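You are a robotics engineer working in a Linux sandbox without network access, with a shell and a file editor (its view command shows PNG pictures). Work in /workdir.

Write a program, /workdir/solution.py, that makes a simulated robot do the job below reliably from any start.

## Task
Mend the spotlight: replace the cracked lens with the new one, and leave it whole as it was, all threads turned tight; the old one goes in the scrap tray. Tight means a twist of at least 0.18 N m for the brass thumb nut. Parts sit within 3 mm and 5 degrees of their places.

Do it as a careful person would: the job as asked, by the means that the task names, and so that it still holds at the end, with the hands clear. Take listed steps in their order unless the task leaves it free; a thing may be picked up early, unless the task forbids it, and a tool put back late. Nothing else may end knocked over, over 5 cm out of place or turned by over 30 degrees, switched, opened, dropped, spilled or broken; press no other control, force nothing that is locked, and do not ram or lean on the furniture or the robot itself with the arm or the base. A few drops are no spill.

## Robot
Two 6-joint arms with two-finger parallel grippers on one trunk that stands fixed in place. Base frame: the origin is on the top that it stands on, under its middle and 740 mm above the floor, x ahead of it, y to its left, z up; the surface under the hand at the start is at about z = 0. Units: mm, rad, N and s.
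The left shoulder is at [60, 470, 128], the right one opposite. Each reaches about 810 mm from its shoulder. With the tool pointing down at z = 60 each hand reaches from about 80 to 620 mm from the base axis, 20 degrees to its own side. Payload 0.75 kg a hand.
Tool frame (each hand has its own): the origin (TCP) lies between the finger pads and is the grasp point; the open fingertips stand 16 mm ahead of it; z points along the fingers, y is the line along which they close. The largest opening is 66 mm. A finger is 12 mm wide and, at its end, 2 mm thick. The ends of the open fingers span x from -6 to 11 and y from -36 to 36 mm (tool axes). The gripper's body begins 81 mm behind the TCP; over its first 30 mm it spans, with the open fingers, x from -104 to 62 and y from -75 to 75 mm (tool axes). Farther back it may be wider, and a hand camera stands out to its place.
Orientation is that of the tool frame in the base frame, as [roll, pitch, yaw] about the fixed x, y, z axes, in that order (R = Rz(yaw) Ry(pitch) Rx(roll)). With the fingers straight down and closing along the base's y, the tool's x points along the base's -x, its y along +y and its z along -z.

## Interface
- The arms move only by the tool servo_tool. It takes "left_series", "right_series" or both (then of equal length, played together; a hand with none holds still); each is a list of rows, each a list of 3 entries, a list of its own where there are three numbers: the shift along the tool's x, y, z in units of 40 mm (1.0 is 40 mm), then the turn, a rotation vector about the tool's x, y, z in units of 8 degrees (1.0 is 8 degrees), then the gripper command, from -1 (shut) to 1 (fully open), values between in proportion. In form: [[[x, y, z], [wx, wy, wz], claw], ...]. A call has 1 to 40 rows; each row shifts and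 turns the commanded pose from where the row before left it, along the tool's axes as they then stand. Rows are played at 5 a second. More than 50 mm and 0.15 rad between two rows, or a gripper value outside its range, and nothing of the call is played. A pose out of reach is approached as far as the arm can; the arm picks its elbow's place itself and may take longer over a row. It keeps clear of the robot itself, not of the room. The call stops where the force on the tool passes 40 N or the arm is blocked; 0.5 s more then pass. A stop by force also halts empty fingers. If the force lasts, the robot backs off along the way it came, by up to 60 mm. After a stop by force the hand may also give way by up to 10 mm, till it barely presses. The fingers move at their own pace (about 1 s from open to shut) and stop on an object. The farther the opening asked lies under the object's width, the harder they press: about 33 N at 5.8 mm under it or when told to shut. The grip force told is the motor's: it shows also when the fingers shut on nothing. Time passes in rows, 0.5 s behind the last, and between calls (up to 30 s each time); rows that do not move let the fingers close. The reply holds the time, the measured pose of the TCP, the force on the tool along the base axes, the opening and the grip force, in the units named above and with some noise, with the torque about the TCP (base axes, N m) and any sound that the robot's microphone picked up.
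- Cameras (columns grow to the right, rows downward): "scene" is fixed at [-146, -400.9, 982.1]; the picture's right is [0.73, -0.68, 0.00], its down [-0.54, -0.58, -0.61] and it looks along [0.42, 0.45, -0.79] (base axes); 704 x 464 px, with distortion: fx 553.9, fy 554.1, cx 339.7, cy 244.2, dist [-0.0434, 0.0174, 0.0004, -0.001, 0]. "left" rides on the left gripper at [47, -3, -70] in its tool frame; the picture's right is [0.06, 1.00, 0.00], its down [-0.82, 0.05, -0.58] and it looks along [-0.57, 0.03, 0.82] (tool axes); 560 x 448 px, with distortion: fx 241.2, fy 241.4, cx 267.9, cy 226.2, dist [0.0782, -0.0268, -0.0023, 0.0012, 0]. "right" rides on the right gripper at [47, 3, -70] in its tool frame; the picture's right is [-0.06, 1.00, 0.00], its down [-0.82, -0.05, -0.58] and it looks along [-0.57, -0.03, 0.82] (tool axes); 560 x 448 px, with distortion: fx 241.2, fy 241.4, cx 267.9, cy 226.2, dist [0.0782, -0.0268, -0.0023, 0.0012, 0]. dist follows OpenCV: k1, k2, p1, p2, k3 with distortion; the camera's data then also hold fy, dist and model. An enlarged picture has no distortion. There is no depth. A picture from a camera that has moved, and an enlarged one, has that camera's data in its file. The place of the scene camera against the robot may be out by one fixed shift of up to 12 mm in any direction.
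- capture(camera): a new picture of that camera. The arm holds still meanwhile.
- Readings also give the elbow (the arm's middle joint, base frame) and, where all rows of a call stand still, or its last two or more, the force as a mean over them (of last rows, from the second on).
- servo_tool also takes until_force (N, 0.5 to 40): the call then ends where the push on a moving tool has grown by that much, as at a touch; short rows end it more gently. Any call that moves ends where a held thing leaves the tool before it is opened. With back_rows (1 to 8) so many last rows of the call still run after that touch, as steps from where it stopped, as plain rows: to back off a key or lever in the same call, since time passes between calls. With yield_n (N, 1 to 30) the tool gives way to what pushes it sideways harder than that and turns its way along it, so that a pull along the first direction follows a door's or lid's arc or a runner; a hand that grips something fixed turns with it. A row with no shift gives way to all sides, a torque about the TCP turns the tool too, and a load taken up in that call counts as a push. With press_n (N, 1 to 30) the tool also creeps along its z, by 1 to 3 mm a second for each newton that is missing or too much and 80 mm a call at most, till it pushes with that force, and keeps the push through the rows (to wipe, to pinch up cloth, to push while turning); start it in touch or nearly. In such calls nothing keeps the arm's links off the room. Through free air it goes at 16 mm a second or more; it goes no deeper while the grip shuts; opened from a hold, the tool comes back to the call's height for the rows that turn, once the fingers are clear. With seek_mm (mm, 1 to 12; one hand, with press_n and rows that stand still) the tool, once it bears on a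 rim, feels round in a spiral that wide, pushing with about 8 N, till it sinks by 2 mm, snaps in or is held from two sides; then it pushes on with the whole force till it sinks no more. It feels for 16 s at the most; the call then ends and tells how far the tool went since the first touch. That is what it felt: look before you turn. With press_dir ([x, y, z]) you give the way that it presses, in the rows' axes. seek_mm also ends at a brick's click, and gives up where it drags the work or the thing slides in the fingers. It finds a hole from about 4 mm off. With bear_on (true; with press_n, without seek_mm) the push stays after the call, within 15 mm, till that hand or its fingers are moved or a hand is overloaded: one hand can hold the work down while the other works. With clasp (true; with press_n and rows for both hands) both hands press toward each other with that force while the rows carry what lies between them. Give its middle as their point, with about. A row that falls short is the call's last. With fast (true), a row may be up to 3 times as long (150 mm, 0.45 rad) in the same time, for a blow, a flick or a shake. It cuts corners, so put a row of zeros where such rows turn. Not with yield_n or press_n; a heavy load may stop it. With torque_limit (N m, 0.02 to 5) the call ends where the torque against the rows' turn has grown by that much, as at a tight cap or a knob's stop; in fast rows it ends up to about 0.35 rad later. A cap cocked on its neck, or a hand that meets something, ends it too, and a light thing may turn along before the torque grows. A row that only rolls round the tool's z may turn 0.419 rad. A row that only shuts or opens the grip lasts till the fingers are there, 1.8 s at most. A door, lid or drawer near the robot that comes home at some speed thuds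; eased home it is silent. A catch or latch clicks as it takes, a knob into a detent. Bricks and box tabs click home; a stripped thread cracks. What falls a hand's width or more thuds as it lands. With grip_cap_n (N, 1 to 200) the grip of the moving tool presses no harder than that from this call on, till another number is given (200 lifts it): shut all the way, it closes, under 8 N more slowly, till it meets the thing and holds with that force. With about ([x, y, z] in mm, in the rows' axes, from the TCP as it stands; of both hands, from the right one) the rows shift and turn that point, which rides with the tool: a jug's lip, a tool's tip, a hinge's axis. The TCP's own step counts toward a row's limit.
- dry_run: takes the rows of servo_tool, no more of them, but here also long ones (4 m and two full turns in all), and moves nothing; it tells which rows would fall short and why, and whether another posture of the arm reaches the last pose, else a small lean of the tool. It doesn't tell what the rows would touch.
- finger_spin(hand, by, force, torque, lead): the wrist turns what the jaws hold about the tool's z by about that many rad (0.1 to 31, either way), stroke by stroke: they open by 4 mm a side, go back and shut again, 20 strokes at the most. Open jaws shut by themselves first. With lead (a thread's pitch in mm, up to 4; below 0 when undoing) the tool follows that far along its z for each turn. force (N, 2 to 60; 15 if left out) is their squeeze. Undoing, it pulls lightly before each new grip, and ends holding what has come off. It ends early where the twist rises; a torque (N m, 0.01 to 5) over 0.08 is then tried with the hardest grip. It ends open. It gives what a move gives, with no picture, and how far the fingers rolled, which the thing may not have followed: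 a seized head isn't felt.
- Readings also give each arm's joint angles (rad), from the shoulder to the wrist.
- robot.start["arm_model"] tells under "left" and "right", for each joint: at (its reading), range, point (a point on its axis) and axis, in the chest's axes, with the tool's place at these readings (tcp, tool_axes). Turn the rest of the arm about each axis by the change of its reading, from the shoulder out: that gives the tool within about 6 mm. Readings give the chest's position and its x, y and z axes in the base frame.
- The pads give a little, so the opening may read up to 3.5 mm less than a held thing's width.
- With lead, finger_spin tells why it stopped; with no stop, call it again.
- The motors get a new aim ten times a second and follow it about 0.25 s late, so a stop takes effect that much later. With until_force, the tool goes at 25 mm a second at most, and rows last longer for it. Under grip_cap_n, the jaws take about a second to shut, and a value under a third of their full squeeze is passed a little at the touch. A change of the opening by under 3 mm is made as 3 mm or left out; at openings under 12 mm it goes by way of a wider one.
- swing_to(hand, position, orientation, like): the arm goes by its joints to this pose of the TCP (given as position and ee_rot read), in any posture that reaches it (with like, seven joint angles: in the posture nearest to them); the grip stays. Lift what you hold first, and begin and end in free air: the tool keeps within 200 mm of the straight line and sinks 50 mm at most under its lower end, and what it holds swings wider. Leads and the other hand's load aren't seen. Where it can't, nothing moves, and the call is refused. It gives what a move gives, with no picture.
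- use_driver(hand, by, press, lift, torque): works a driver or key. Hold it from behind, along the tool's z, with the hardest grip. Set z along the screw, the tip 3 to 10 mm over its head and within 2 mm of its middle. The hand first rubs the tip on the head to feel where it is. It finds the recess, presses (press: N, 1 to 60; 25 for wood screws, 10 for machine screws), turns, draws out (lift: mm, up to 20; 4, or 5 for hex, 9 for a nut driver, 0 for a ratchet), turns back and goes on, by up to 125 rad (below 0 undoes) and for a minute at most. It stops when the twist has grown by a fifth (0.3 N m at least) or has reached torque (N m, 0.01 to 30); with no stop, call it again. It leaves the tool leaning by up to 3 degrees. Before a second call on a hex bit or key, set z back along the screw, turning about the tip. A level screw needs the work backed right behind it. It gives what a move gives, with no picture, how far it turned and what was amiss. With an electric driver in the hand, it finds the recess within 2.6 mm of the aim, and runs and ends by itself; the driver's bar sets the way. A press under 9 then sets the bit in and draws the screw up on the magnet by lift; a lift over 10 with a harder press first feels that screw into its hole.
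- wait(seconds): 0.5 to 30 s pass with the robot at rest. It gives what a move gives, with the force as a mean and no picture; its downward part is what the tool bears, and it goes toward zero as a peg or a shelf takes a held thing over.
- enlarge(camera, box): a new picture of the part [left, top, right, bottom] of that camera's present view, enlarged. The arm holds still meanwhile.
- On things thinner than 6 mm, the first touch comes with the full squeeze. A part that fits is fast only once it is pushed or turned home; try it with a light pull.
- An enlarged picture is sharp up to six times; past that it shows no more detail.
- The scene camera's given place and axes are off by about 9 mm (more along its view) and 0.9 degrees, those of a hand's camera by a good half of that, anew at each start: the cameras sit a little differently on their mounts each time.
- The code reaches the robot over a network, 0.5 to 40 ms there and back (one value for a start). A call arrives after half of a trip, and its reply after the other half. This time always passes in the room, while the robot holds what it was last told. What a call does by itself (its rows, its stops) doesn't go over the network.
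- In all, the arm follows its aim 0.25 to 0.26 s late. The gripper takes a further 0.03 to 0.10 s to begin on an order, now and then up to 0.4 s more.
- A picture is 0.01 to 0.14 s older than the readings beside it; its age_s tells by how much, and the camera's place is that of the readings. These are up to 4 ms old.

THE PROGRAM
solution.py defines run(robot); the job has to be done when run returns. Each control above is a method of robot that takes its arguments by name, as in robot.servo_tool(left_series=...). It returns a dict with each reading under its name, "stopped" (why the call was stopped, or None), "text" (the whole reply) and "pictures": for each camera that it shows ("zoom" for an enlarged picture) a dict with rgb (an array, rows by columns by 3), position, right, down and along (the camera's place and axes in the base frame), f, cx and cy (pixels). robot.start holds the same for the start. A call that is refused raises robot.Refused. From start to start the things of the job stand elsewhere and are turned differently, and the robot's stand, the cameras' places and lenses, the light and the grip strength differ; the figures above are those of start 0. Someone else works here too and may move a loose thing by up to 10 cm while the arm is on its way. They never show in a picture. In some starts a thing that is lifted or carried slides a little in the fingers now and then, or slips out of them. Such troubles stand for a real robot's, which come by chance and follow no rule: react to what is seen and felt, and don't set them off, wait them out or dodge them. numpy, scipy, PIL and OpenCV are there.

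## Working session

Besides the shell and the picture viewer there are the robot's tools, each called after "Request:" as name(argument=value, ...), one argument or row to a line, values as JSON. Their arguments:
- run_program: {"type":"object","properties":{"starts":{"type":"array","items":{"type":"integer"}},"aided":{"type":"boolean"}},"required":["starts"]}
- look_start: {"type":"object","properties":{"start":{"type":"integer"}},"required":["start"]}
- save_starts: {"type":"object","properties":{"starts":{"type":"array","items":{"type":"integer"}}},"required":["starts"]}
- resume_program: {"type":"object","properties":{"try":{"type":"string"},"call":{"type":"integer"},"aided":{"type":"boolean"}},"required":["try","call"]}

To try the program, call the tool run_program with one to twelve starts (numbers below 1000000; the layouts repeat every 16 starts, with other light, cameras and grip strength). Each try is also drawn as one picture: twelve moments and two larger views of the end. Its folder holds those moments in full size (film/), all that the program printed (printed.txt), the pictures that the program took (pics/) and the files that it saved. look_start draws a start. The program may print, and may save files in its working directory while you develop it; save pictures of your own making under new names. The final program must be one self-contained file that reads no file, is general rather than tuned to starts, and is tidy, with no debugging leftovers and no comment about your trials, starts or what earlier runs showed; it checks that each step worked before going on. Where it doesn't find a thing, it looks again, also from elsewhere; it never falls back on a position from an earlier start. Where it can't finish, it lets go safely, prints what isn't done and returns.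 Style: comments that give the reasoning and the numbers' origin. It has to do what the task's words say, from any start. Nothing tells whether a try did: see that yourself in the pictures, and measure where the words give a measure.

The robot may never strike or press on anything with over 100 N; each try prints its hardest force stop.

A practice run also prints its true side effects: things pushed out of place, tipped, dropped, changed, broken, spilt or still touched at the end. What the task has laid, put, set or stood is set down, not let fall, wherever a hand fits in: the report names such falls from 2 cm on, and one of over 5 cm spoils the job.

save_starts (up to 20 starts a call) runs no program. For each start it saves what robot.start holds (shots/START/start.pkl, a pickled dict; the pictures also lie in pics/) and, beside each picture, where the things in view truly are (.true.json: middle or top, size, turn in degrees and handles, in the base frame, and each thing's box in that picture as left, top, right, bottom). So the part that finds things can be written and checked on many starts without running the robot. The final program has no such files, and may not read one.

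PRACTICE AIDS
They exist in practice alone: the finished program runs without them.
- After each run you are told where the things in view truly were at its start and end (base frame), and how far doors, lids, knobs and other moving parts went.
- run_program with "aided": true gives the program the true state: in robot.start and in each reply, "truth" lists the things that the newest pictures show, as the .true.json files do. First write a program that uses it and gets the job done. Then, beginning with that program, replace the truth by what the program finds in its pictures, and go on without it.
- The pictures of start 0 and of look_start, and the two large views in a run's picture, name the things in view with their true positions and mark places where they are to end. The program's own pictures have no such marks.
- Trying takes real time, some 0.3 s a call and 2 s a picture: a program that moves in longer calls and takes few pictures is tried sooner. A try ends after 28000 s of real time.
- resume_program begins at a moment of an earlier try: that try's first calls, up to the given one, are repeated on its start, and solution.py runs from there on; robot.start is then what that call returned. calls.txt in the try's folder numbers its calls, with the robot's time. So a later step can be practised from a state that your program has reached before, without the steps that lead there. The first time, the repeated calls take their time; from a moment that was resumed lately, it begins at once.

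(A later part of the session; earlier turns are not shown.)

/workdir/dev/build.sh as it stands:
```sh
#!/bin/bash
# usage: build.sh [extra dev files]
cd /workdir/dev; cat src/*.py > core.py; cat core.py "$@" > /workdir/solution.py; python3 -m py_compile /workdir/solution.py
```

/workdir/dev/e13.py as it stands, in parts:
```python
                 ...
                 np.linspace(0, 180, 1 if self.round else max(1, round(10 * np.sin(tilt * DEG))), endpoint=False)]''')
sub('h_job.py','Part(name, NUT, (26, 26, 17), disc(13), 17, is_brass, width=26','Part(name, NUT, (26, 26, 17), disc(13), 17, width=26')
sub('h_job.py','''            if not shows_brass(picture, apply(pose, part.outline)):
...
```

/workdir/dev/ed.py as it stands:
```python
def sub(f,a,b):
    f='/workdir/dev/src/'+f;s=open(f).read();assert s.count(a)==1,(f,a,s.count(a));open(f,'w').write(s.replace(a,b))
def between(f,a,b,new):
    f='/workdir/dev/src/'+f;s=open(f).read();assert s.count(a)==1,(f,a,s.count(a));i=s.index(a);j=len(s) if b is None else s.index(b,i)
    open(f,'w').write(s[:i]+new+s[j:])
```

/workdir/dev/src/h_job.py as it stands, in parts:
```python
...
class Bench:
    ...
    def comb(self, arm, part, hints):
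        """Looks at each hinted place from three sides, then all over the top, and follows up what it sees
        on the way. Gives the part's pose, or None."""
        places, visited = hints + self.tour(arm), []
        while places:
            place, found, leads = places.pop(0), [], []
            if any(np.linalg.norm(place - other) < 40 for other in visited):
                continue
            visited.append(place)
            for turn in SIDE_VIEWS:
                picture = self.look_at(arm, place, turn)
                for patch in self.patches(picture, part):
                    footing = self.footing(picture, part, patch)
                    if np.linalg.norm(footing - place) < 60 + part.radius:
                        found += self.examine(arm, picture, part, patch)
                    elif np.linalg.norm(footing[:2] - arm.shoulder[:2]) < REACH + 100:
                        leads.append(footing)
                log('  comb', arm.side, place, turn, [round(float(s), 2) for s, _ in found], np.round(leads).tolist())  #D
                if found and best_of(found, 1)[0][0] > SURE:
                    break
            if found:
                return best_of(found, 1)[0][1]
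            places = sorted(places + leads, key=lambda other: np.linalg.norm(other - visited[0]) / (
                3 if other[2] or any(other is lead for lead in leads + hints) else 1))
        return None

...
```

```bash
cd /workdir/dev; sed -n 1,270p src/i_work.py
```

```text
# ---------------------------------------------------------------- the work

STROKE = 2 * WOUND
LEAD = PITCH / (2 * np.pi)      # mm that a nut moves for each rad
RUN = THREAD_TOP - NUT_Z        # mm of thread that a nut has to run
TWIST = .28     # N m beyond the wrist's friction: well over the 0.18 asked, below the 0.5 at which the pads slip
NUT_OPENING = 34.       # any wider, the fingers would meet the shade's flaps as they go round a nut

Move = collections.namedtuple('Move', 'cost room arm part pose hold width opening')


class Job(Bench):

    def __init__(self, robot):
        super().__init__(robot)
        self.turning = {part: Turning(part) for part in self.parts}
        self.mishaps, self.failed = [], []      # in the present step; the tool's poses at the grips that failed

    # -- taking things

    def room_for(self, arm, tools, opening):
        """The clearance of the open hand at each of these poses and on its way in. It counts as less
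        where a grip within about 30 mm and 20 degrees has failed."""
        room = np.min([self.room.clearance(arm, backed(tools, back), hand_spheres(opening)) for back in (0, 35, 65)], 0)
        return room - sum(12 * (np.linalg.norm((tools - tool) * (60, 60, 60, 1), axis=(1, 2)) < 40) for tool in self.failed)

    def fitting_hold(self, part):
        """The right hand's best hold on a standing part that is to be fitted: (its room, the hold)."""
        yaws = np.arange(24) * 15 * DEG if part.round else part.grip_yaw + np.array([0, np.pi])
        # On a lens it may lean a little, about the fingertips and so that the pads stay upright.
        ways = list(itertools.product(yaws, (0, -12, 12) if part.solids is LENS else (0,)))
        holds = np.array([hand_down(0, 0, part.grip_z, yaw) @ shift(z=14) @ turned(y=lean) @ shift(z=-14)
                          for yaw, lean in ways])
        self.furnish(without=[part])
        room = self.room_for(self.right, part.pose @ holds, opening_for(part.width))
        # A long part is better put back with the same end forward.
        costs = [25 * (lean != 0) + 30 * (not part.round and yaw != yaws[0]) for yaw, lean in ways]
        best = np.argmin(costs + abs(self.right.posture(part.pose @ holds)[2]) + 3 * np.maximum(0, 22 - room))
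        log('  grip', part.name, 'room', round(room[best]), 'roll', round(self.right.roll_at(part.pose @ holds[best]), 2), 'lean', ways[best][1])  #D
        return room[best], holds[best]

    def moves(self, arm, part, tight):
        """A hand's best holds on a part, however it lies, for getting it upright and into the open.
        Where it is tight the fingers open only 4 mm a side, and the map is taken at its finest:
        its cells make things up to 3 mm larger than they are."""
        ways, (spare, least) = self.turning[part], (8, -3) if tight else (20, 0)
        for turn in range(0, 180, 15) if part.round else (0,):
            pose = part.pose @ turned(z=turn)
            tools, room = pose @ ways.holds, np.zeros(len(ways.holds))
            for width in set(ways.widths):
                room[ways.widths == width] = self.room_for(arm, tools[ways.widths == width], opening_for(width, spare))
            costs = strain(raised(tools, 1.5), True) + ways.after + np.maximum(0, 22 - room) / 5
            costs += 3 * (room <= 0) + NEVER * (room <= least)
            best = costs.argmin()
            # The right hand has the first choice, as the left one must bring the part over afterward.
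            yield Move(costs[best] + 2 * (arm is self.left) + 2 * tight, room[best], arm, part, pose,
                       ways.holds[best], ways.widths[best], opening_for(ways.widths[best], spare))

    def best_move(self, part, without=()):
        self.furnish(without=[part, *without])
        return min((move for arm in (self.right, self.left) for tight in (False, True)
                    for move in self.moves(arm, part, tight)), key=lambda move: move.cost)

    def freeing_move(self, part):
        """The move of a loose neighbour that does most to let a hand get at a part, or None."""
        near = [other for other in self.parts if other is not part and other.pose is not None
                and not (other is self.old_lens and self.in_tray(other.pose[:3, 3]))
                and cdist(apply(other.pose, other.outline), apply(part.pose, part.outline)).min() < 75]
        if not near or self.best_move(part, near).cost >= NEVER:
            return None
        moves = map(self.best_move, sorted(near, key=lambda other: self.best_move(part, [other]).cost))
        return next((move for move in moves if move.cost < NEVER), None)

    def measure(self, arm, part, pose, sigma, others=(), variants=()):
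        """A close look at a part that should be at a pose, or else near one of its variants:
        where it is, or None."""
        picture = arm.look(part.corners(pose), 15)
        away = part.middle(pose) - picture.pose[:3, 3]

        def fit_from(start, span=0):
            fit = fit_things(picture, [(part.solids, start)], part.middle(start), sigma, WIDE[1:], others, span)
            return fit.score, fit.motion @ start

        # Rings that lie close together can be taken for each other, so the fit sets out from several distances.
        starts = [shift(*(away * mm / np.linalg.norm(away))) @ pose for mm in (0, 3.5, -3.5, 7, -7)]
        fits = [fit_from(start) for start in starts[:3 if part.round else 1]]
        if best_of(fits, 1)[0][0] < .65:
            fits += [fit_from(start, 70) for start in (*starts, *variants)]
            fits += [fit_from(seen) for _, seen in best_of(fits, 6)]
        score, seen = best_of(fits, 1)[0]
        log('  measure', part.name, round(score, 2), len(fits), gap(pose @ shift(z=part.face_z), seen @ shift(z=part.face_z)) * KK)  #D
        keep('measure ' + part.name, picture, things=[(part.solids, seen)], others=others, guess=pose)  #D
        return self.judge(picture, part, seen, others) if score > .52 else None

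    def confirm(self, arm, part, pose, sigma):
        """Where exactly a part is that should be at a pose."""
        seen = self.measure(arm, part, pose, sigma, self.stack(self.spot, without=part))
        if seen is None:
            part.lose(pose)
            raise Mishap(f'the {part.name} is not where it was')
        if seen[:3, 2] @ pose[:3, 2] < 0:
            part.pose, part.seated = seen, False
            raise Mishap(f'the {part.name} lies the other way up')
        return seen

    def shut_on(self, arm, part, width):
        arm.grip(0)
        arm.gripped = arm.width
        if not max(width - 4.5, 1) < arm.width < width + 3.5:       # the pads give by up to 3.5 mm
            raise Mishap(f'the fingers missed the {part.name}')

    def grasp(self, arm, part, pose, hold, width, sigma):
        """From behind a hold: a last look, then in and shut."""
        arm.glide(backed(pose @ hold, standoff(part, hold)), (.8, 1.))
        seen = self.confirm(arm, part, pose, sigma)
        miss = arm.glide(seen @ hold)
        log('  at grip', miss * KK)  #D
        level = arm.height + miss[2]
        if arm.sink(level + 1.5):
            if arm.height > level + 3.5:
                raise Mishap(f'something keeps the fingers off the {part.name}')
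            arm.nudge(3 * UP)       # takes the push off
        self.shut_on(arm, part, width)
        log('  shut', part.name, arm.width, arm.tool[:3, 3])  #D
        arm.load, part.held = part, inv(arm.tool) @ seen
        part.held[1, 3] -= (part.held @ hold)[1, 3]         # the fingers have centred it
        part.pose, part.seated = None, False

    def pick(self, arm, part, hold, width, opening):
        """Takes a loose part. Someone may move it, so it is looked at twice on the way in."""
        self.failed.append(part.pose @ hold)
        arm.grip(opening)
        self.furnish()
        hovers = [backed(part.pose @ hold, standoff(part, hold) + more) for more in (55, 35, 10)]
        self.travel(arm, hovers[np.minimum(self.room.clearance(arm, hovers, self.spheres(arm)), 15).argmax()])
        part.pose = self.confirm(arm, part, part.pose, six(5., (1., 1., 4.)))
        on_spotlight = part.bottom(part.pose) > 100
        self.grasp(arm, part, part.pose, hold, width, six(3., (.7, .7, 2.)))
        self.failed.pop()
        arm.rise(arm.height + (65 if on_spotlight else 35))     # it may be on a stud

    def take_off(self, part):
        """Lifts a part straight off the spotlight."""
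        arm = self.right
        arm.grip(OPEN)
        hold = hand_down(0, 0, part.grip_z, part.grip_yaw or 0.)
        self.travel(arm, raised(self.spot @ part.seat @ hold, 45))
        self.sight(arm)
        self.grasp(arm, part, self.spot @ part.seat, hold, part.width, six(1.5, (.3, .3, .7)))
        arm.rise(arm.height + part.depth + 25, 4.)

    def locate(self, part):
        """Empties the hands, and finds a part if it is missing."""
        for arm in (self.left, self.right):
            if arm.load:
                self.lay_down(arm, part)
        if part.pose is None and not part.seated:
            self.search(part)

    def make_ready(self, part):
        """Sees to it that a loose part stands upright where the right hand can take it."""
        for _ in range(9):
            self.locate(part)
            if part.seated:
                return
            part.settle()
            fine = part.stands(part.pose) and (part is self.old_lens or not self.in_tray(part.pose[:3, 3]))
            room = self.fitting_hold(part)[0] if fine else -np.inf
            if room > 8:
                return
            move = self.best_move(part)
            if room > 0 and move.room < room + 4:
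                return
            if move.cost >= NEVER:
                log('  stuck', part.name, round(move.room), part.centre(part.pose), round(tilt_of(part.pose)))  #D
                move = self.freeing_move(part)
            if move is None:
                # The map counts as taken what hasn't been seen, and the part may have been seen wrong.
                for turn in SIDE_VIEWS:
                    self.look_at(self.nearest_arms(part.pose[:3, 3])[0], part.centre(part.pose), turn)
                part.lose(part.pose)
                raise Mishap(f'neither hand can get at the {part.name}')
            log('  move', move.part.name, move.arm.side, 'cost', round(move.cost, 1), 'room', round(move.room), 'open', move.opening, 'tilt', round(tilt_of(move.pose)), 'lean', lean_of(move.pose @ move.hold)[:2] / DEG, 'pinch', (move.hold @ PAD)[:3, 3], move.width)  #D
            if move.arm.sightings:
                move.part.pose = move.pose
                self.pick(move.arm, move.part, move.hold, move.width, move.opening)
            else:
                move.arm.spot_guess = self.spot
                for picture in self.calibrate(move.arm):
                    self.room.carve(picture)
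        raise Mishap(f"the {part.name} won't stand upright")

    def take(self, part):
        """Gets a part into the right hand, from wherever it is."""
        self.make_ready(part)
        if not part.seated:
            self.pick(self.right, part, self.fitting_hold(part)[1], part.width, opening_for(part.width))
        elif part in self.nuts:
            self.unscrew(part)
        else:
            self.take_off(part)

    def check_hold(self, arm):
        """A part may slide or swing between the pads, so its place in them is measured anew. True if it was seen."""
        part, pads, pose = arm.load, arm.tool @ PAD, arm.tool @ arm.load.held
        slides = [pads @ shift(z=mm) @ turned(y=turn) @ inv(pads) @ pose
                  for turn in range(-40, 41, 8) for mm in range(-4, 18, 3)]
        seen = self.measure(arm, part, pose, six(2., 1.), variants=slides)
        if seen is not None:
            part.held = inv(arm.tool) @ seen
        log('  held', part.held[:3, 3], 'tilt', round(180 - tilt_of(part.held), 1), 'w', arm.width)  #D
        return seen is not None

    # -- putting them down

    def let_go(self, arm, opening):
        arm.nudge(3 * UP)       # only takes the push off
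        arm.load = None
        arm.grip(opening)

    def set_down(self, arm, pose):
        part = arm.load
        self.travel(arm, raised(pose @ inv(part.held), 40))
        unsure = 0 if self.check_hold(arm) else 14      # mm that it may have slid unseen
        goal = pose @ inv(part.held)
        if np.linalg.norm(gap(arm.tool, goal)[3:]) > 12 * DEG:      # the room for that hasn't been checked
            raise Mishap(f'the {part.name} has swung round in the fingers')
        doubt = 7 + unsure + (180 - tilt_of(goal)) / 10      # the arm's errors were learnt with the fingers down
        arm.glide(raised(goal, doubt - 1), (.7, 1.))
        if not arm.sink(goal[2, 3] - 5 - doubt) or arm.height > goal[2, 3] + doubt:
            self.room.heights[self.room.covered(pose, 15, 15)] = 30     # so that another place is tried
            raise Mishap(f'the {part.name} finds no footing there')
        log('  down', part.name, gap(goal, arm.tool) * KK, 'tilt', round(tilt_of(pose)))  #D
        part.pose = moved(pose, gap(pose, arm.tool @ part.held) * (1, 1, 0, 0, 0, 1))
        self.let_go(arm, opening_for(arm.gripped))
        arm.nudge(-max(45, standoff(part, inv(part.held))) * arm.tool[:3, 2], 8.)

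    def free_place(self, arm, rest, places, wish, taker=None, next_hold=None):
        """The best pose for the held part to lie in, as in rest but at one of the places and turned about.
        It leaves room for the hand that is to take it next, and for the fingers round other loose parts."""
        part = arm.load
        self.furnish()
        spheres = np.vstack([hand_spheres(opening_for(arm.gripped)), load_spheres(part, part.held, 0)])
        places = places[self.room.distance[self.room.index(places)] > part.size.min() / 2 + 10]
        places = places[np.argsort(np.linalg.norm(places[:, :2] - wish[:2], axis=1))[:400]]
        costs = np.linalg.norm(places[:, :2] - wish[:2], axis=1)
        for other in self.parts:
            if other.pose is not None:
                apart = np.linalg.norm((places - other.pose[:3, 3])[:, :2], axis=1) - other.radius - part.radius
                costs += 3 * np.maximum(0, 35 - apart)
        choices = []
        for yaw in range(0, 360, 15) if len(places) else ():
            poses = np.array([turned(z=yaw) @ rest] * len(places))
            poses[:, :3, 3] += places - part.centre(poses[0]) * (1, 1, 0)
            tools = raised(poses @ inv(part.held), 2)
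            clear = np.min([self.room.clearance(arm, raised(tools, up), spheres) for up in (0, 40)], axis=0)
            total = costs + 12 * np.maximum(0, MARGIN - clear) + 15 * abs(arm.posture(tools)[2]) + 1e4 * (clear < 5)
            if taker:
                total += 10 * np.clip(MARGIN - self.room_for(taker, poses @ next_hold, opening_for(part.width)), 0, 60)
            choices.append((total.min(), clear[total.argmin()], poses[total.argmin()]))
        _, clear, pose = min(choices, key=lambda choice: choice[0], default=(0, 0, None))
        if clear < 5:
            raise Mishap(f'there is no room for the {part.name}')
        log('  place for', part.name, pose[:3, 3], 'tilt', round(tilt_of(pose)), 'lean', lean_of(pose @ inv(part.held))[:2] / DEG, 'clear', round(clear), 'cost', round(_))  #D
        return pose

    def lay_down(self, arm, wanted=None):
        """Sets the held part down on the bare table, upright or else in the way that leads there soonest,
```

```bash
cd /workdir/dev; sed -n 271,520p src/i_work.py; cat devtools.py y5.py
```

```text
        and a hand's width off the part that is wanted next."""
        part, ways = arm.load, self.turning[arm.load]
        hold = inv(part.held)
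        way = np.argmin(strain(raised(ways.rests @ hold, 3)) + ways.left_to_do)
        if ways.left_to_do[way]:
            taker, next_hold = arm, ways.next_hold[way]
        else:
            yaw = np.arctan2(-hold[0, 1], hold[1, 1]) if part.round else part.grip_yaw
            taker, next_hold = self.right, hand_down(0, 0, part.grip_z, yaw)
        wish = apply(self.spot, (-90, -190, 0) if arm is self.right else (-130, 90, 0))
        places = grid(np.arange(100, 560, 15), np.arange(-560, 400, 15)).reshape(-1, 3)
        places = places[~self.in_tray(places)]
        if wanted and wanted.pose is not None:
            places = places[cdist(places, apply(wanted.pose, wanted.outline)).min(1) > part.radius + 75]
        self.set_down(arm, self.free_place(arm, ways.rests[way], places, wish, taker, next_hold))

    def park(self, part):
        self.make_ready(part)
        if part.seated:
            self.take(part)
            self.lay_down(self.right)

    def scrap(self, part):
        arm, tray = self.right, self.tray
        self.locate(part)
        # If it has slipped into the tray it is set down properly, unless it lies where no hand fits in.
        if len(self.mishaps) > 3 and not part.seated and self.in_tray(part.pose[:3, 3]) and part.bottom(part.pose) < 12:
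            return
        self.take(part)
        self.find_tray()
        places = apply(tray.pose, grid(np.arange(-15, 16, 5), np.arange(-30, 31, 5), TRAY_FLOOR).reshape(-1, 3))
        self.set_down(arm, self.free_place(arm, np.eye(4), places, tray.pose[:3, 3]))
        self.find_tray()
        if not self.in_tray(self.confirm(arm, part, part.pose, six(5., 1.))[:3, 3]):
            raise Mishap(f'the {part.name} lies beside the tray')

    # -- putting them in

    def seating(self, part, seat):
        """The tool's pose that has the held part at a seat; a round one is put in with the fingers along y."""
        if part.round:
            seat = upright(*seat[:3, 3], yaw_of(hand_down(0, 0, 0) @ part.held))
        return seat @ inv(part.held)

    def find_seat(self, part):
        """A close look at the spotlight's body, past the held part."""
        arm, spot = self.right, self.spot
        seat, half = spot @ part.seat, max(45, part.size[1] / 2)
        picture = arm.look(apply(spot, (0, part.seat[1, 3], DECK_Z + 15)) + corners_of(half, half), 5)
        others = self.stack(spot)[1:] + [(part.solids, arm.tool @ part.held)]
        fit = fit_things(picture, [(BODY, spot)], seat[:3, 3], six(1.5, .3), WIDE[2:], others)
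        log('  seat', fit, gap(seat, fit.motion @ seat) * KK)  #D
        keep('seat ' + part.name, picture, things=[(BODY, fit.motion @ spot)], others=others)  #D
        return fit.motion @ seat if fit.score > .3 else seat

    def put_in(self, part, stop_above=0.):
        """Lowers the held part into its seat, or till it is stop_above it. The joints stick and jump by
        a mm or so, about the play of the parts, so where it catches it is lifted and tried again."""
        arm, entry = self.right, part.depth + stop_above
        aslant, aside = (4, 4) if part in self.nuts else (16, 12)       # a nut has to be turned about the tool's axis
        self.travel(arm, raised(self.seating(part, self.spot @ part.seat), entry + 24))
        for attempt in range(8):
            if not self.check_hold(arm) or 180 - tilt_of(part.held) > aslant or abs(part.held[0, 3]) > aside:
                raise Mishap(f'the {part.name} has slid in the fingers')
            goal = self.seating(part, self.find_seat(part))
            miss = arm.glide(raised(goal, entry + 3), (.4, .5, .65, 1.))
            log('  poke', part.name, attempt, miss * KK)  #D
            arm.sink(goal[2, 3] + stop_above - 4)
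            log('  ended', part.name, gap(arm.tool, goal) * KK, arm.force)  #D
            if arm.height < goal[2, 3] + stop_above + 2.5:
                return
            arm.rise(goal[2, 3] + entry + 28)
        raise Mishap(f"the {part.name} won't go into its place")

    def check_seat(self, part):
        """From above, with the hand clear. What has caught on a stud or a rim stands 6 mm high or aslant."""
        pose = self.spot @ part.seat
        seen = self.confirm(self.right, part, pose, six(3., 1.))
        if not self.sits(part, seen, 4):
            part.lose(seen)
            raise Mishap(f"the {part.name} doesn't sit in its place")

    def fit(self, part):
        arm = self.right
        self.take(part)
        self.put_in(part)
        self.let_go(arm, OPEN)
        part.seated = True
        arm.rise(arm.height + 30)
        self.check_seat(part)

    # -- the nuts

    def wind_back(self, point, roll, miss):
        """Rolls the open fingers round a nut, making up half of what they were off last time."""
        arm = self.right
        if np.linalg.norm(miss[3:5]) > .7 * DEG:
            arm.nudge(miss * (0, 0, 0, .6, .6, 0))
        arm.roll(roll - arm.roll_at(arm.tool), .5 * miss[:3])
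        log('  miss', gap(arm.tool, arm.rolled(point, roll)) * KK)  #D
        return gap(arm.tool, arm.rolled(point, roll))

    def unscrew(self, nut):
        """Stroke by stroke, till a light pull takes the nut off."""
        arm = self.right
        arm.grip(NUT_OPENING)
        self.travel(arm, raised(arm.rolled(apply(self.spot @ nut.seat, (0, 0, nut.grip_z)), WOUND), 45))
        self.sight(arm)
        point = apply(self.spot @ nut.seat, (0, 0, nut.grip_z))
        miss = arm.glide(arm.rolled(point, WOUND), (.4, .5, .65, 1.))
        for stroke in range(1, 14):
            log('  stroke', stroke, miss * KK)  #D
            self.shut_on(arm, nut, nut.width)
            arm.roll(-STROKE, LEAD * STROKE * UP)
            point[2] += LEAD * STROKE
            if stroke * LEAD * STROKE > RUN:
                before, nut.held = arm.height, inv(arm.tool) @ upright(*point - nut.grip_z * UP)
                arm.nudge(9 * UP)       # some 20 N if the thread still holds
                state(arm, '  pulled')  #D
                if arm.height > before + 2:
                    arm.load, nut.seated = nut, False
                    arm.rise(arm.height + 30, 5.)
                    return
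                arm.nudge(-9 * UP)
            arm.grip(NUT_OPENING)
            miss = self.wind_back(point, WOUND, miss)
        raise Trouble(f"the {nut.name} doesn't come off")

    def wind_on(self, angle, brisk, frictions):
        """Turns the gripped nut on by up to that angle; True if it has got tight."""
        arm = self.right
        # A stop takes effect 0.25 s late, and the twist grows by 1.2 N m a rad once the nut bears.
        if arm.roll(angle, -LEAD * angle * UP, .25 if brisk else .08, torque_limit=.12):
            frictions.append(arm.moment[2])
            return False
        twists = [0.]
        while len(twists) < 9 and arm.roll_at(arm.tool) < WOUND + .15:
            arm.roll(.06)
            twists.append(arm.moment[2] - np.median(frictions or [.15]))
            log('    twist', np.round(twists, 2), arm.width)  #D
            if twists[-1] > TWIST and twists[-2] > TWIST / 2:       # one reading alone may be a jolt
                return True
        return False

    def fasten(self, nut):
        """Puts a nut on its stud, runs it down and tightens it."""
        arm = self.right
        self.take(nut)
        self.put_in(nut, RUN)
        point, sunk, frictions, miss = (arm.tool @ nut.held @ shift(z=nut.grip_z))[:3, 3], 0., [], np.zeros(6)
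        arm.nudge(3 * UP)       # leaves a light push for the thread to take
        arm.load, nut.seated = None, True
        while True:
            roll = arm.roll_at(arm.tool)
            tight = self.wind_on(WOUND - roll, sunk + LEAD * STROKE < RUN - .3, frictions)
            sunk += LEAD * (arm.roll_at(arm.tool) - roll)
            state(arm, f'  sunk {sunk:.2f}')  #D
            arm.grip(NUT_OPENING)
            if tight:
                break
            if sunk > RUN + 3 * PITCH:
                raise Mishap(f"the {nut.name} doesn't get tight")
            miss = self.wind_back(point - sunk * UP, -WOUND, miss)
            self.shut_on(arm, nut, nut.width)
        arm.rise(arm.height + 30)
        if sunk < RUN - 1.5:
            raise Mishap(f'the {nut.name} binds before it is down')
        self.check_seat(nut)

    # -- the whole job

    def back_off(self, arm):
        """After a mishap the hand goes straight back, with what it holds."""
        if not arm.load:
            arm.grip(min(OPEN, max(arm.width + 10, 30)))
        if arm.height < 250:
            self.furnish()
            now, then = self.room.clearance(arm, [arm.tool, backed(arm.tool, 45)], self.spheres(arm))
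            if then > min(now, 10):
                arm.nudge(-45 * arm.tool[:3, 2], 8.)
        if arm.sightings:
            self.room.carve(arm.look(), doubt=2)

    def persist(self, step, part):
        """Each step sets out from what is known just then, so after a mishap it is simply begun anew."""
        mishaps = self.mishaps = []
        self.failed = []
        while len(mishaps) < 10:
            try:
                for arm in (self.left, self.right) if mishaps else ():
                    self.back_off(arm)
                return step(part)
            except (Mishap, self.robot.Refused) as mishap:
                mishaps.append(mishap)
                print(f'Trying again: {mishap}.')
                log('MISHAP', mishap)  #D
        raise Trouble(str(mishaps[-1]))

    def steps(self):
        """What is to be done, in its order: (words, step, part)."""
        cover = [self.shade, self.retainer]
        return ([('find the {}', lambda _: self.survey(), self.body),
                 ('bring the {} within reach', self.make_ready, self.new_lens)]
                + [('take the {} off', self.park, part) for part in self.nuts + cover]
                + [('put the {} in the scrap tray', self.scrap, self.old_lens)]
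                + [('put the {} in its place', self.fit, part) for part in [self.new_lens] + cover[::-1]]
                + [('put the {} on and tighten it', self.fasten, nut) for nut in self.nuts])

    def withdraw(self, arm):
        """Sets down what the hand holds and takes it clear of everything."""
        try:
            if arm.load:
                self.back_off(arm)
                self.lay_down(arm)
            self.back_off(arm)
            self.travel(arm, arm.home)
        except (Mishap, Trouble, self.robot.Refused) as trouble:
            print(f'The {arm.side} hand stays where it is: {trouble}.')

    def work(self, steps):
        try:
            while steps:
                log('STEP', steps[0][0].format(steps[0][2].name))  #D
                self.persist(*steps[0][1:])
                steps.pop(0)
                checkpoint(self, f's{len(steps)}')  #D
                len(steps) == 11 and savemap(self, 'map')  #D
            print('The spotlight is mended.')
        except Trouble as trouble:
            log('TROUBLE', trouble)  #D
            print(f'Stopped: {trouble}. Not done:', '; '.join(words.format(part.name) for words, _, part in steps))
        finally:
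            for arm in (self.left, self.right):
                self.withdraw(arm)
        log('END')  #D


def run(robot):
    robot = Rec(robot)  #D
    job = Job(robot)
    job.work(job.steps())


import pickle, os, time, copy
np.set_printoptions(precision=2,suppress=True,linewidth=250)
LOGF=None;PICS=[];NOW=[0,0.]
KK=np.array([1,1,1,57.3,57.3,57.3])
def log(*a):
    global LOGF
    if LOGF is None: LOGF=open('log.txt','w')
    print(f'[{NOW[0]:4d} {NOW[1]:6.1f}]',*a,file=LOGF,flush=True)
def names(things):
    N={id(globals()[n]):n for n in('BODY','LENS','RETAINER','SHADE','NUT','TRAY')}
    return [(N[id(s)],p) for s,p in things]
def keep(tag,p,**k):
    for n in('things','others'):
        if n in k:k[n]=names(k[n])
    d=dict(tag=tag,rgb=cv2.imencode('.png',p.rgb)[1],f=p.f,centre=p.centre,dist=p.dist,pose=p.pose,tool=p.tool,q=p.q,free=np.packbits(p.free),call=NOW[0],**k)
    pickle.dump(d,open(f'k{len(PICS):03d}.pkl','wb'));log('      pic',len(PICS),tag);PICS.append(tag)
def state(a,tag=''):
    r=a.reply;s=a.side;log(tag,'tool',a.tool[:3,3],'lean',lean_of(a.tool)[:2]/DEG,'aim-read',gap(a.read,a.aim)[[0,1,2,5]]*KK[[0,1,2,5]],'F',a.force,'M',a.moment,'w',a.width,r[s+'_grip_force'],r['stopped'] or '')
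def brief(r):
    return ' | '.join(l for l in r['text'].split('\n') if not l.startswith(('left_','chest','right_','right joints')))
class Rec:
    """Counts calls, so that a try can be resumed from a checkpoint."""
    def __init__(s,robot,base=None):
        s.robot=robot;s.n=0;s.start=robot.start;s.Refused=robot.Refused;s.now=robot.start
        if base: s.start=pickle.load(open(base+'/start.pkl','rb'))
        pickle.dump(dict(s.start),open('start.pkl','wb'))
    def __getattr__(s,name):
        def f(**k):
            r=getattr(s.robot,name)(**k);s.n+=1;NOW[:]=s.n,r.get('time',NOW[1])
            if r.get('stopped') or 'out of reach' in r['text'] or 'sound' in r['text'] or 'heard' in r['text']: log('  #',name,{a:b for a,b in k.items() if 'series' not in a},brief(r))
            return r
        return f
SKIP=("failed","mishaps",'turning','outline','robot','reply','chain','view','load','face','colour','solids','room','right','left','body','tray','old_lens','new_lens','retainer','shade','nuts','parts','cells','distance','level')
def plain(o): return {k:v for k,v in o.__dict__.items() if k not in SKIP}
def checkpoint(j,name):
    log('CHECKPOINT',name,'call',j.robot.n)
    P=j.parts+[j.tray]
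    pickle.dump(dict(n=j.robot.n,job=plain(j),room=plain(j.room),parts=[plain(p) for p in P],arms=[(plain(a),P.index(a.load) if a.load else None,a.reply) for a in(j.right,j.left)]),open(name+'.ck','wb'))
def restore(robot,base,name):
    base='/workdir/runs/'+base;R=Rec(robot,base);j=Job(R);d=pickle.load(open(f'{base}/{name}.ck','rb'));P=j.parts+[j.tray]
    j.__dict__.update(d['job']);j.room.__dict__.update(d['room'])
    for p,v in zip(P,d['parts']):p.__dict__.update({k:v[k] for k in v if k in('pose','held','seated','last') or k not in p.__dict__})
    for a,(v,l,r) in zip((j.right,j.left),d['arms']):a.__dict__.update(v);a.chain.chest=a.origin@a.chain.chest;a.load=None if l is None else P[l];a.take(R.now if a.side+'_position' in R.now else r)
    R.n=d['n'];return j
def where(j,w):
    r=j.robot.capture(camera='scene');log('TRUTH',[(t['name'],t['centre'],t['yaw'],t['tilt']) for t in r.get('truth',[]) if w in t['name'] and 'centre' in t])
def savemap(j,name):
    j.furnish();cv2.imwrite(name+'.png',cv2.resize(cv2.applyColorMap(np.clip(j.room.level[::-1,::-1]*.85,0,255).astype(np.uint8),cv2.COLORMAP_JET),None,fx=3,fy=3,interpolation=cv2.INTER_NEAREST))
def truth(j,part):
    r=j.robot.capture(camera='scene');w={'right nut':'nut','left nut':'nut'}.get(part.name,part.name)
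    log('TRUTH',[(t['name'],t['centre'],t['yaw'],t.get('tilt')) for t in r.get('truth',[]) if w in t['name'] and 'centre' in t],'believed',None if part.pose is None else (part.centre(part.pose),round(tilt_of(part.pose))))
def tip(j,part,k):
    """puts a part into rest k, by the planner run backward"""
    old=j.turning[part];T=copy.copy(old);j.turning[part]=T
    laying,taking=(np.array([strain(rest@T.holds,flag) for rest in T.rests]) for flag in(False,True))
    T.left_to_do=np.where(np.arange(len(T.rests))//2==k,0,NEVER)
    for _ in range(4):
        T.after=(laying+T.left_to_do[:,None]).min(0);T.left_to_do=np.minimum(T.left_to_do,3+(taking+T.after).min(1))
    T.next_hold=T.holds[(taking+T.after).argmin(1)]
    try:
        for _ in range(5):
            if part.pose is None:j.search(part)
            if min(np.linalg.norm(part.pose[2,:3]-T.rests[2*k+i][2,:3]) for i in(0,1))<.15 or (part.round and abs(part.pose[2,2]-T.rests[2*k][2,2])<.1):break
            j.furnish([part]);cost,room,_,_,part.pose,hold,width,op=min(j.moves(j.right,part,False),key=lambda m:m.cost);log('  tipmove',round(cost,1),round(room))
            j.pick(j.right,part,hold,width,op);j.lay_down(j.right)
    finally:j.turning[part]=old


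# practice only: lets held parts fall at random moments
_play=Arm.play;_DROP=dict(rng=None,n=0,rows=0,job=None)
HAZARD,MAXDROPS=1/140,4
def play(self,aims,step=25.,turn=.12,**options):
    D=_DROP
    if D['rng'] is None:D['rng']=np.random.default_rng(int(abs(self.robot.start['pictures']['scene']['rgb'].astype(np.int64).sum())))
    if self.load and not options and D['n']<MAXDROPS and self.claw<-.9:
        cur=self.aim;done=[]
        for aim in aims:
            way=gap(cur,aim);count=int(np.ceil(max(1,np.linalg.norm(way[:3])/step,np.linalg.norm(way[3:])/turn)))
            for k in range(count):
                cur=moved(cur,way/count);done.append(cur);D['rows']+=1
                if D['rng'].random()<HAZARD:
                    _play(self,done,step*1.01,turn*1.01);D['n']+=1;part=self.load;P=self.tool@part.held
                    self.claw=float(np.clip(2*(self.gripped+12)/OPEN-1,-1,1));_play(self,[self.aim,self.aim]);self.claw=-1.
                    r=self.robot.wait(seconds=1.5);r=self.robot.capture(camera='scene');w='nut' if 'nut' in part.name else part.name
                    log('DROP',part.name,'from',P[:3,3]-D['job'].spot[:3,3],'->',[(np.round(np.array(t['centre'])-D['job'].spot[:3,3]).tolist(),t['yaw'],t.get('tilt')) for t in r.get('truth',[]) if w in t['name'] and 'centre' in t])
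                    return _play(self,[self.aim,self.aim])
    return _play(self,aims,step,turn,**options)
Arm.play=play
def run(robot):
    robot=Rec(robot);job=_DROP["job"]=Job(robot);job.work(job.steps());log('ROWS',_DROP['rows'])
```

```bash
cd /workdir/dev; python3 - <<'E'
from ed import *
sub('h_job.py',"""            places = sorted(places + leads, key=lambda other: np.linalg.norm(other - visited[0]) / (
                3 if other[2] or any(other is lead for lead in leads + hints) else 1))
""","""            hints = hints + leads       # the nearest come first, and a hint counts as three times as near
            places = sorted(places + leads, key=lambda other: np.linalg.norm(other - visited[0]) / (
                3 if any(other is hint for hint in hints) else 1))
""")
E
./build.sh devtools.py y5.py; cat ld; cat lg; cat off.py
```

```text
#!/bin/bash
# usage: ld RUNPREFIX [width]: drops and what followed, repeats left out
for r in /workdir/runs/$1*; do echo "== $(basename $r)"; grep -h 'DROP\|MISHAP\|TROUBLE\|identify\| move \|  # \| pic .* identify' $r/log.txt | grep -v 'torque_limit\|heard: thud$' | python3 -c "
import sys,re
seen={};mute=False;last=''
for l in sys.stdin:
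    l=l.rstrip()
    if ' pic ' in l:
        if last:print(last,'k'+l.split('pic ')[1].split()[0]);last=''
        continue
    if 'DROP' in l:seen={};mute=False
    if 'TROUBLE' in l:seen={};mute=False
    if mute:continue
    t=re.sub(r'^\[ *(\d+) +[\d.]+\] *',r'\1 ',l)
    if 'identify' in l:
        m=re.match(r'(\d+) identify (.*?) (\d+) \[\((\S+), (\d+), (\d+), (\[.*?\])\)(?:, \((\S+), \d+, (\d+))?.*\] (\[.*\]) (\d+)',t)
        last=f'{m[1]}  id {m[2]} n{m[3]} {m[4]}/{m[5]} off{m[7]} 2nd {m[8]}@{m[9]} at {[round(float(v)) for v in m[10][1:-1].split()]} tilt {m[11]}';continue
    if ' move ' in t and 'MISHAP' not in t:t=t.split(' pinch')[0]
    print(t[:${2:-150}])
    if 'MISHAP' in l:
        k=l.split('MISHAP')[1];seen[k]=seen.get(k,0)+1;mute=seen[k]>=2
"; done
#!/bin/bash
# usage: lg RUNDIR [width]
grep -v -e ' pic ' -e travel -e sink -e stroke -e '  miss' -e CHECKP /workdir/runs/$1/log.txt | sed -e 's/lean \[[^]]*\]//' | cut -c1-${2:-150}
import os,sys,json,glob; os.chdir('/tmp'); sys.path.insert(0,'/workdir')
exec(open('/workdir/dev/core.py').read()); exec(open('/workdir/dev/devtools.py').read())
log=lambda *a:print(*a)
keep=lambda *a,**k:None
class Fake:
    Refused=KeyError
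    def __init__(s): s.start={}
def pic(run,n):
    f=glob.glob(f'/workdir/runs/{run}/pics/{n:03d}_*.png')[0];d=json.load(open(f[:-3]+'json'));d['rgb']=cv2.imread(f)[:,:,::-1].copy();return d
```

Request:
run_program(
  starts=[88,91,93,96,99,101],
  aided=true,
)

```text
start 88: the program ran to its end; ended at 908 s after 582 calls; force stops 0; side effects: none; picture: runs/039_start88/film.png
truly, at the start (base frame, mm): new lens middle [286.0, 87.0, 9.0], turned -161.0 degrees; lens retainer middle [290.0, -80.0, 137.0], turned -90.0 degrees; light shade middle [290.0, -80.0, 174.0], turned -90.0 degrees; brass thumb nut middle [290.0, -20.0, 160.0], turned -90.0 degrees; brass thumb nut middle [290.0, -140.0, 160.0], turned -90.0 degrees; cracked lens middle [290.0, -80.0, 134.0], turned -90.0 degrees; scrap tray top [387.0, -330.0, 4.0], turned -74.0 degrees; scrap tray middle [387.0, -330.0, 15.0], turned -74.0 degrees; stopwatch middle [160.0, 340.0, 9.0], turned -78.0 degrees; leaflet middle [564.0, 208.0, 133.0], turned -96.0 degrees
truly, at the end (base frame, mm): new lens middle [291.0, -80.0, 134.0], turned 132.0 degrees; lens retainer middle [289.0, -81.0, 137.0], turned -90.0 degrees; light shade middle [290.0, -80.0, 174.0], turned -90.0 degrees; brass thumb nut middle [290.0, -20.0, 161.0], turned 91.0 degrees; brass thumb nut middle [290.0, -140.0, 161.0], turned 165.0 degrees; cracked lens middle [389.0, -332.0, 13.0], turned -110.0 degrees; scrap tray top [387.0, -330.0, 4.0], turned -74.0 degrees; scrap tray middle [387.0, -330.0, 15.0], turned -74.0 degrees; stopwatch middle [160.0, 340.0, 9.0], turned -78.0 degrees; leaflet middle [564.0, 208.0, 133.0], turned -96.0 degrees
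Trying again: the right hand has no free way.
Trying again: the right hand has no free way.
Trying again: the right hand has no free way.
Trying again: the right hand has no free way.
Trying again: the retainer has left the fingers.
Trying again: the new lens has left the fingers.
The spotlight is mended.

start 91: the program ran to its end; ended at 1158 s after 739 calls; force stops 0; side effects: none; picture: runs/039_start91/film.png
truly, at the start (base frame, mm): new lens middle [288.0, 76.0, 9.0], turned 167.0 degrees; lens retainer middle [290.0, -80.0, 137.0], turned -90.0 degrees; light shade middle [290.0, -80.0, 174.0], turned -90.0 degrees; brass thumb nut middle [290.0, -20.0, 160.0], turned -90.0 degrees; brass thumb nut middle [290.0, -140.0, 160.0], turned -90.0 degrees; cracked lens middle [290.0, -80.0, 134.0], turned -90.0 degrees; scrap tray top [320.0, -293.0, 4.0], turned -98.0 degrees; scrap tray middle [320.0, -293.0, 15.0], turned -98.0 degrees; leaflet middle [542.0, 238.0, 133.0], turned -85.0 degrees
truly, at the end (base frame, mm): new lens middle [290.0, -79.0, 134.0], turned -125.0 degrees; lens retainer middle [290.0, -81.0, 137.0], turned -91.0 degrees; light shade middle [291.0, -79.0, 174.0], turned -90.0 degrees; brass thumb nut middle [290.0, -20.0, 161.0], turned 104.0 degrees; brass thumb nut middle [290.0, -140.0, 161.0], turned 105.0 degrees; cracked lens middle [320.0, -292.0, 13.0], turned -76.0 degrees; scrap tray top [320.0, -293.0, 4.0], turned -98.0 degrees; scrap tray middle [320.0, -293.0, 15.0], turned -98.0 degrees; leaflet middle [542.0, 238.0, 133.0], turned -85.0 degrees
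Trying again: the right nut has left the fingers.
Trying again: the shade has left the fingers.
Trying again: the new lens has left the fingers.
Trying again: the retainer has left the fingers.
Trying again: the left nut is not where it was.
The spotlight is mended.

start 93: the program ran to its end; ended at 1079 s after 691 calls; force stops 0; side effects: none; picture: runs/039_start93/film.png
truly, at the start (base frame, mm): new lens middle [238.0, 46.0, 9.0], turned -156.0 degrees; lens retainer middle [290.0, -80.0, 137.0], turned -90.0 degrees; light shade middle [290.0, -80.0, 174.0], turned -90.0 degrees; brass thumb nut middle [290.0, -20.0, 160.0], turned -90.0 degrees; brass thumb nut middle [290.0, -140.0, 160.0], turned -90.0 degrees; cracked lens middle [290.0, -80.0, 134.0], turned -90.0 degrees; scrap tray top [355.0, -311.0, 4.0], turned -123.0 degrees; scrap tray middle [355.0, -311.0, 15.0], turned -123.0 degrees; leaflet middle [508.0, 306.0, 133.0], turned -89.0 degrees; stopwatch middle [160.0, 340.0, 9.0], turned -78.0 degrees
truly, at the end (base frame, mm): new lens middle [291.0, -80.0, 134.0], turned 124.0 degrees; lens retainer middle [290.0, -80.0, 137.0], turned -90.0 degrees; light shade middle [291.0, -79.0, 174.0], turned -90.0 degrees; brass thumb nut middle [290.0, -20.0, 161.0], turned 26.0 degrees; brass thumb nut middle [290.0, -140.0, 161.0], turned 53.0 degrees; cracked lens middle [355.0, -310.0, 13.0], turned 169.0 degrees; scrap tray top [356.0, -311.0, 4.0], turned -123.0 degrees; scrap tray middle [356.0, -311.0, 15.0], turned -123.0 degrees; leaflet middle [508.0, 306.0, 133.0], turned -89.0 degrees; stopwatch middle [160.0, 340.0, 9.0], turned -78.0 degrees
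Trying again: the cracked lens has left the fingers.
Trying again: the new lens is not where it was.
Trying again: the left nut has left the fingers.
Trying again: the left nut is not where it was.
Trying again: the left nut has swung round in the fingers.
The spotlight is mended.

start 96: the program ran to its end; ended at 988 s after 667 calls; force stops 0; side effects: spot nut is still touched; picture: runs/039_start96/film.png
truly, at the start (base frame, mm): new lens middle [325.0, 163.0, 9.0], turned 29.0 degrees; lens retainer middle [240.0, -80.0, 137.0], turned -90.0 degrees; light shade middle [240.0, -80.0, 174.0], turned -90.0 degrees; brass thumb nut middle [240.0, -20.0, 160.0], turned -90.0 degrees; brass thumb nut middle [240.0, -140.0, 160.0], turned -90.0 degrees; cracked lens middle [240.0, -80.0, 134.0], turned -90.0 degrees; scrap tray top [318.0, -257.0, 4.0], turned -119.0 degrees; scrap tray middle [318.0, -257.0, 15.0], turned -119.0 degrees; leaflet middle [523.0, 193.0, 133.0], turned -87.0 degrees
truly, at the end (base frame, mm): new lens middle [240.0, -81.0, 134.0], turned 120.0 degrees; lens retainer middle [240.0, -81.0, 137.0], turned -90.0 degrees; light shade middle [240.0, -81.0, 174.0], turned -90.0 degrees; brass thumb nut middle [104.0, -234.0, 9.0], turned 111.0 degrees; brass thumb nut middle [153.0, -223.0, 269.0], turned -20.0 degrees; cracked lens middle [318.0, -258.0, 13.0], turned -90.0 degrees; scrap tray top [318.0, -257.0, 4.0], turned -119.0 degrees; scrap tray middle [318.0, -257.0, 15.0], turned -119.0 degrees; stopwatch middle [110.0, 340.0, 9.0], turned -78.0 degrees; leaflet middle [523.0, 193.0, 133.0], turned -87.0 degrees
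Trying again: the left nut has left the fingers.
Trying again: the left nut has left the fingers.
Trying again: the right nut is not where it was.
Trying again: the right nut has swung round in the fingers.
Trying again: there is no room for the right nut.
Trying again: there is no room for the right nut.
Trying again: there is no room for the right nut.
Trying again: there is no room for the right nut.
Trying again: there is no room for the right nut.
Trying again: there is no room for the right nut.
Trying again: there is no room for the right nut.
Trying again: there is no room for the right nut.
Stopped: there is no room for the right nut. Not done: put the right nut on and tighten it; put the left nut on and tighten it
The right hand stays where it is: there is no room for the right nut.

start 99: the program ran to its end; ended at 1565 s after 951 calls; force stops 0; side effects: none; picture: runs/039_start99/film.png
truly, at the start (base frame, mm): new lens middle [144.0, -21.0, 9.0], turned -130.0 degrees; lens retainer middle [290.0, -80.0, 137.0], turned -90.0 degrees; light shade middle [290.0, -80.0, 174.0], turned -90.0 degrees; brass thumb nut middle [290.0, -20.0, 160.0], turned -90.0 degrees; brass thumb nut middle [290.0, -140.0, 160.0], turned -90.0 degrees; cracked lens middle [290.0, -80.0, 134.0], turned -90.0 degrees; scrap tray top [247.0, -292.0, 4.0], turned -96.0 degrees; scrap tray middle [247.0, -292.0, 15.0], turned -96.0 degrees; leaflet middle [461.0, 282.0, 133.0], turned -94.0 degrees; stopwatch middle [160.0, 340.0, 9.0], turned -78.0 degrees
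truly, at the end (base frame, mm): new lens middle [290.0, -80.0, 134.0], turned 154.0 degrees; lens retainer middle [289.0, -81.0, 137.0], turned -90.0 degrees; light shade middle [289.0, -79.0, 174.0], turned -90.0 degrees; brass thumb nut middle [290.0, -20.0, 161.0], turned -116.0 degrees; brass thumb nut middle [290.0, -140.0, 161.0], turned 29.0 degrees; cracked lens middle [243.0, -293.0, 13.0], turned -69.0 degrees; scrap tray top [247.0, -292.0, 4.0], turned -96.0 degrees; scrap tray middle [247.0, -292.0, 15.0], turned -96.0 degrees; leaflet middle [461.0, 282.0, 133.0], turned -94.0 degrees; stopwatch middle [160.0, 340.0, 9.0], turned -78.0 degrees
Trying again: the left nut has left the fingers.
Trying again: the left nut is not where it was.
Trying again: the left nut has left the fingers.
Trying again: the left nut is not where it was.
Trying again: the retainer has left the fingers.
Trying again: the right nut is not where it was.
Trying again: the right nut has left the fingers.
Trying again: the left nut has left the fingers.
The spotlight is mended.

start 101: the program ran to its end; ended at 1052 s after 629 calls; force stops 0; side effects: none; picture: runs/039_start101/film.png
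truly, at the start (base frame, mm): new lens middle [246.0, -220.0, 9.0], turned -28.0 degrees; lens retainer middle [290.0, -80.0, 137.0], turned -90.0 degrees; light shade middle [290.0, -80.0, 174.0], turned -90.0 degrees; brass thumb nut middle [290.0, -20.0, 160.0], turned -90.0 degrees; brass thumb nut middle [290.0, -140.0, 160.0], turned -90.0 degrees; cracked lens middle [290.0, -80.0, 134.0], turned -90.0 degrees; scrap tray top [490.0, -336.0, 4.0], turned -87.0 degrees; leaflet middle [449.0, 315.0, 133.0], turned -89.0 degrees; stopwatch middle [160.0, 340.0, 9.0], turned -78.0 degrees; scrap tray middle [490.0, -336.0, 15.0], turned -87.0 degrees
truly, at the end (base frame, mm): new lens middle [291.0, -80.0, 134.0], turned 47.0 degrees; lens retainer middle [289.0, -81.0, 137.0], turned -90.0 degrees; light shade middle [290.0, -79.0, 174.0], turned -90.0 degrees; brass thumb nut middle [290.0, -20.0, 161.0], turned 125.0 degrees; brass thumb nut middle [290.0, -140.0, 161.0], turned 119.0 degrees; cracked lens middle [499.0, -336.0, 13.0], turned 105.0 degrees; scrap tray top [502.0, -336.0, 4.0], turned -91.0 degrees; leaflet middle [449.0, 315.0, 133.0], turned -89.0 degrees; stopwatch middle [160.0, 340.0, 9.0], turned -78.0 degrees; scrap tray middle [502.0, -336.0, 15.0], turned -91.0 degrees
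Trying again: the cracked lens has left the fingers.
Trying again: the retainer is not where it was.
Trying again: the retainer has left the fingers.
The spotlight is mended.
```

```bash
cd /workdir/dev; ./ld 039_start88 170; ./ld 039_start96 170;  ./ld 039_start101 170; grep -c 'out of reach' /workdir/runs/039*/log.txt
```

```text
== 039_start88
44 move new lens right cost 2.2 room 13 open 66.0 tilt 0 lean [ -0. -20.]
57 MISHAP the right hand has no free way
60 MISHAP the right hand has no free way
219 DROP retainer from [ -0.65   0.02 161.  ] -> [([-4.0, 4.0, 137.0], -90.0, 0)]
220 MISHAP the retainer has left the fingers
228  id retainer n98 0.98/68 off[-0.5, 0.3, 0.0, 0.0] 2nd 0.86@17 at [294, -86, 136] tilt 0 k22
306 DROP new lens from [-106.41 -166.21    8.32] -> [([-109.0, -164.0, 9.0], 162.0, 0)]
307 MISHAP the new lens has left the fingers
319  id new lens n26 0.78/147 off[0.5, 0.3, 0.1, 0.0] 2nd 0.77@0 at [188, -252, 10] tilt 180 k33
437 DROP shade from [  0.71  -0.25 148.04] -> [([-3.0, 4.0, 174.0], -90.0, 0)]
== 039_start96
43 move new lens left cost 2.2 room 32 open 66.0 tilt 0 lean [ -0. -10.]
85 move new lens left cost 2.2 room 32 open 66.0 tilt 0 lean [ -0. -10.]
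203 DROP left nut from [-83.43 -70.19 231.5 ] -> [([-17.0, -167.0, 12.0], -80.0, 90), ([-87.0, -216.0, 9.0], -111.0, 0)]
204 MISHAP the left nut has left the fingers
254  id left nut n50 0.82/68 off[-0.7, 0.5, 0.1, 0.0] 2nd 0.33@90 at [218, -245, 12] tilt 90 k23
254 move left nut right cost 6.8 room 9 open 46 tilt 90 lean [  3.45 -20.17]
279 DROP left nut from [-129.14 -167.23    6.58] -> [([-135.0, -170.0, 11.0], -162.0, 51), ([-87.0, -216.0, 9.0], -111.0, 0)]
284 move left nut right cost 0.6 room 32 open 46 tilt 50 lean [ -7.9  -28.94]
300 DROP left nut from [-128.52 -172.28   14.85] -> [([-134.0, -176.0, 11.0], -162.0, 51), ([-87.0, -216.0, 9.0], -111.0, 0)]
306 DROP left nut from [-124.54 -149.96   36.64] -> [([-122.0, -169.0, 12.0], -23.0, 90), ([-87.0, -216.0, 9.0], -111.0, 0)]
307 MISHAP the left nut has left the fingers
321  id left nut n50 0.29/68 off[0.2, 1.8, 0.3, 0.0] 2nd 0.29@50 at [114, -251, 12] tilt 49 k30
321  id left nut n396 0.82/71 off[-4.9, 0.3, 0.1, 0.0] 2nd 0.3@162 at [113, -248, 12] tilt 90 k31
321 move left nut right cost 5.8 room 25 open 37 tilt 90 lean [ -7.53 -18.52]
346 move left nut right cost 2.0 room 32 open 46 tilt 90 lean [-10.48 -38.6 ]
574 MISHAP the right nut is not where it was
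588  id right nut n50 0.33/59 off[-4.1, 1.0, 0.7, 0.0] 2nd -0.02@50 at [148, -294, 5] tilt 1 k65
588  id right nut n396 0.37/51 off[-8.2, 9.8, 0.8, 0.1] 2nd 0.31@18 at [149, -294, 5] tilt 10 k66
594  id right nut n50 0.34/63 off[-2.6, 1.5, 0.8, 0.0] 2nd 0.01@180 at [149, -296, 6] tilt 2 k67
594  id right nut n396 0.37/63 off[-7.6, 1.6, 0.8, 0.0] 2nd 0.37@0 at [148, -296, 5] tilt 2 k68
600  id right nut n50 0.7/63 off[-1.1, 1.8, 0.0, 0.0] 2nd 0.41@180 at [148, -295, 8] tilt 2 k69
600 move right nut right cost 0.2 room 25 open 46 tilt 2 lean [-2.    7.94]
616 MISHAP the right nut has swung round in the fingers
622 MISHAP there is no room for the right nut
628 MISHAP there is no room for the right nut
661 TROUBLE there is no room for the right nut
== 039_start101
209 DROP cracked lens from [ 152.97 -236.16  185.05] -> []
210 MISHAP the cracked lens has left the fingers
222  id cracked lens n25 -0.2/131 off[-0.4, 1.5, 0.7, 0.1] 2nd -0.21@90 at [430, -323, 30] tilt 91 k22
222  id cracked lens n396 0.04/99 off[-5.8, 0.9, 0.6, 0.1] 2nd 0.04@72 at [427, -329, 29] tilt 107 k23
224  id cracked lens n25 0.67/125 off[-1.0, 0.4, 0.2, 0.0] 2nd 0.11@90 at [514, -326, 12] tilt 0 k24
224  id cracked lens n396 0.71/132 off[-4.9, 0.5, 0.2, 0.0] 2nd 0.7@0 at [514, -326, 12] tilt 1 k25
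224 move cracked lens right cost 2.6 room 10 open 66.0 tilt 1 lean [-0.23 -9.54]
324 MISHAP the retainer is not where it was
336  id retainer n108 0.79/172 off[-1.4, 0.7, 0.0, 0.0] 2nd 0.79@0 at [255, -352, 11] tilt 1 k41
338  id retainer n108 -0.17/179 off[2.7, 0.3, 0.8, 0.0] 2nd -0.19@180 at [482, -335, 18] tilt 0 k42
338  id retainer n2376 0.15/197 off[-0.6, 4.5, 0.7, 0.0] 2nd 0.09@126 at [429, -333, 41] tilt 112 k43
338 move retainer right cost 0.4 room 24 open 66.0 tilt 1 lean [ 9.55 -2.17]
380 DROP retainer from [  28.75 -177.42  186.86] -> [([38.0, -188.0, 12.0], 2.0, 0)]
381 MISHAP the retainer has left the fingers
393  id retainer n108 0.76/266 off[-4.4, 4.0, 0.0, 0.0] 2nd 0.74@0 at [314, -264, 9] tilt 4 k50
518 DROP right nut from [  0.91 -59.46 157.61] -> [([-74.0, -261.0, 9.0], 171.0, 0), ([7.0, -61.0, 166.0], 109.0, 0)]
/workdir/runs/039_start101/log.txt:0
/workdir/runs/039_start88/log.txt:0
/workdir/runs/039_start91/log.txt:0
/workdir/runs/039_start93/log.txt:0
/workdir/runs/039_start96/log.txt:0
/workdir/runs/039_start99/log.txt:0
```

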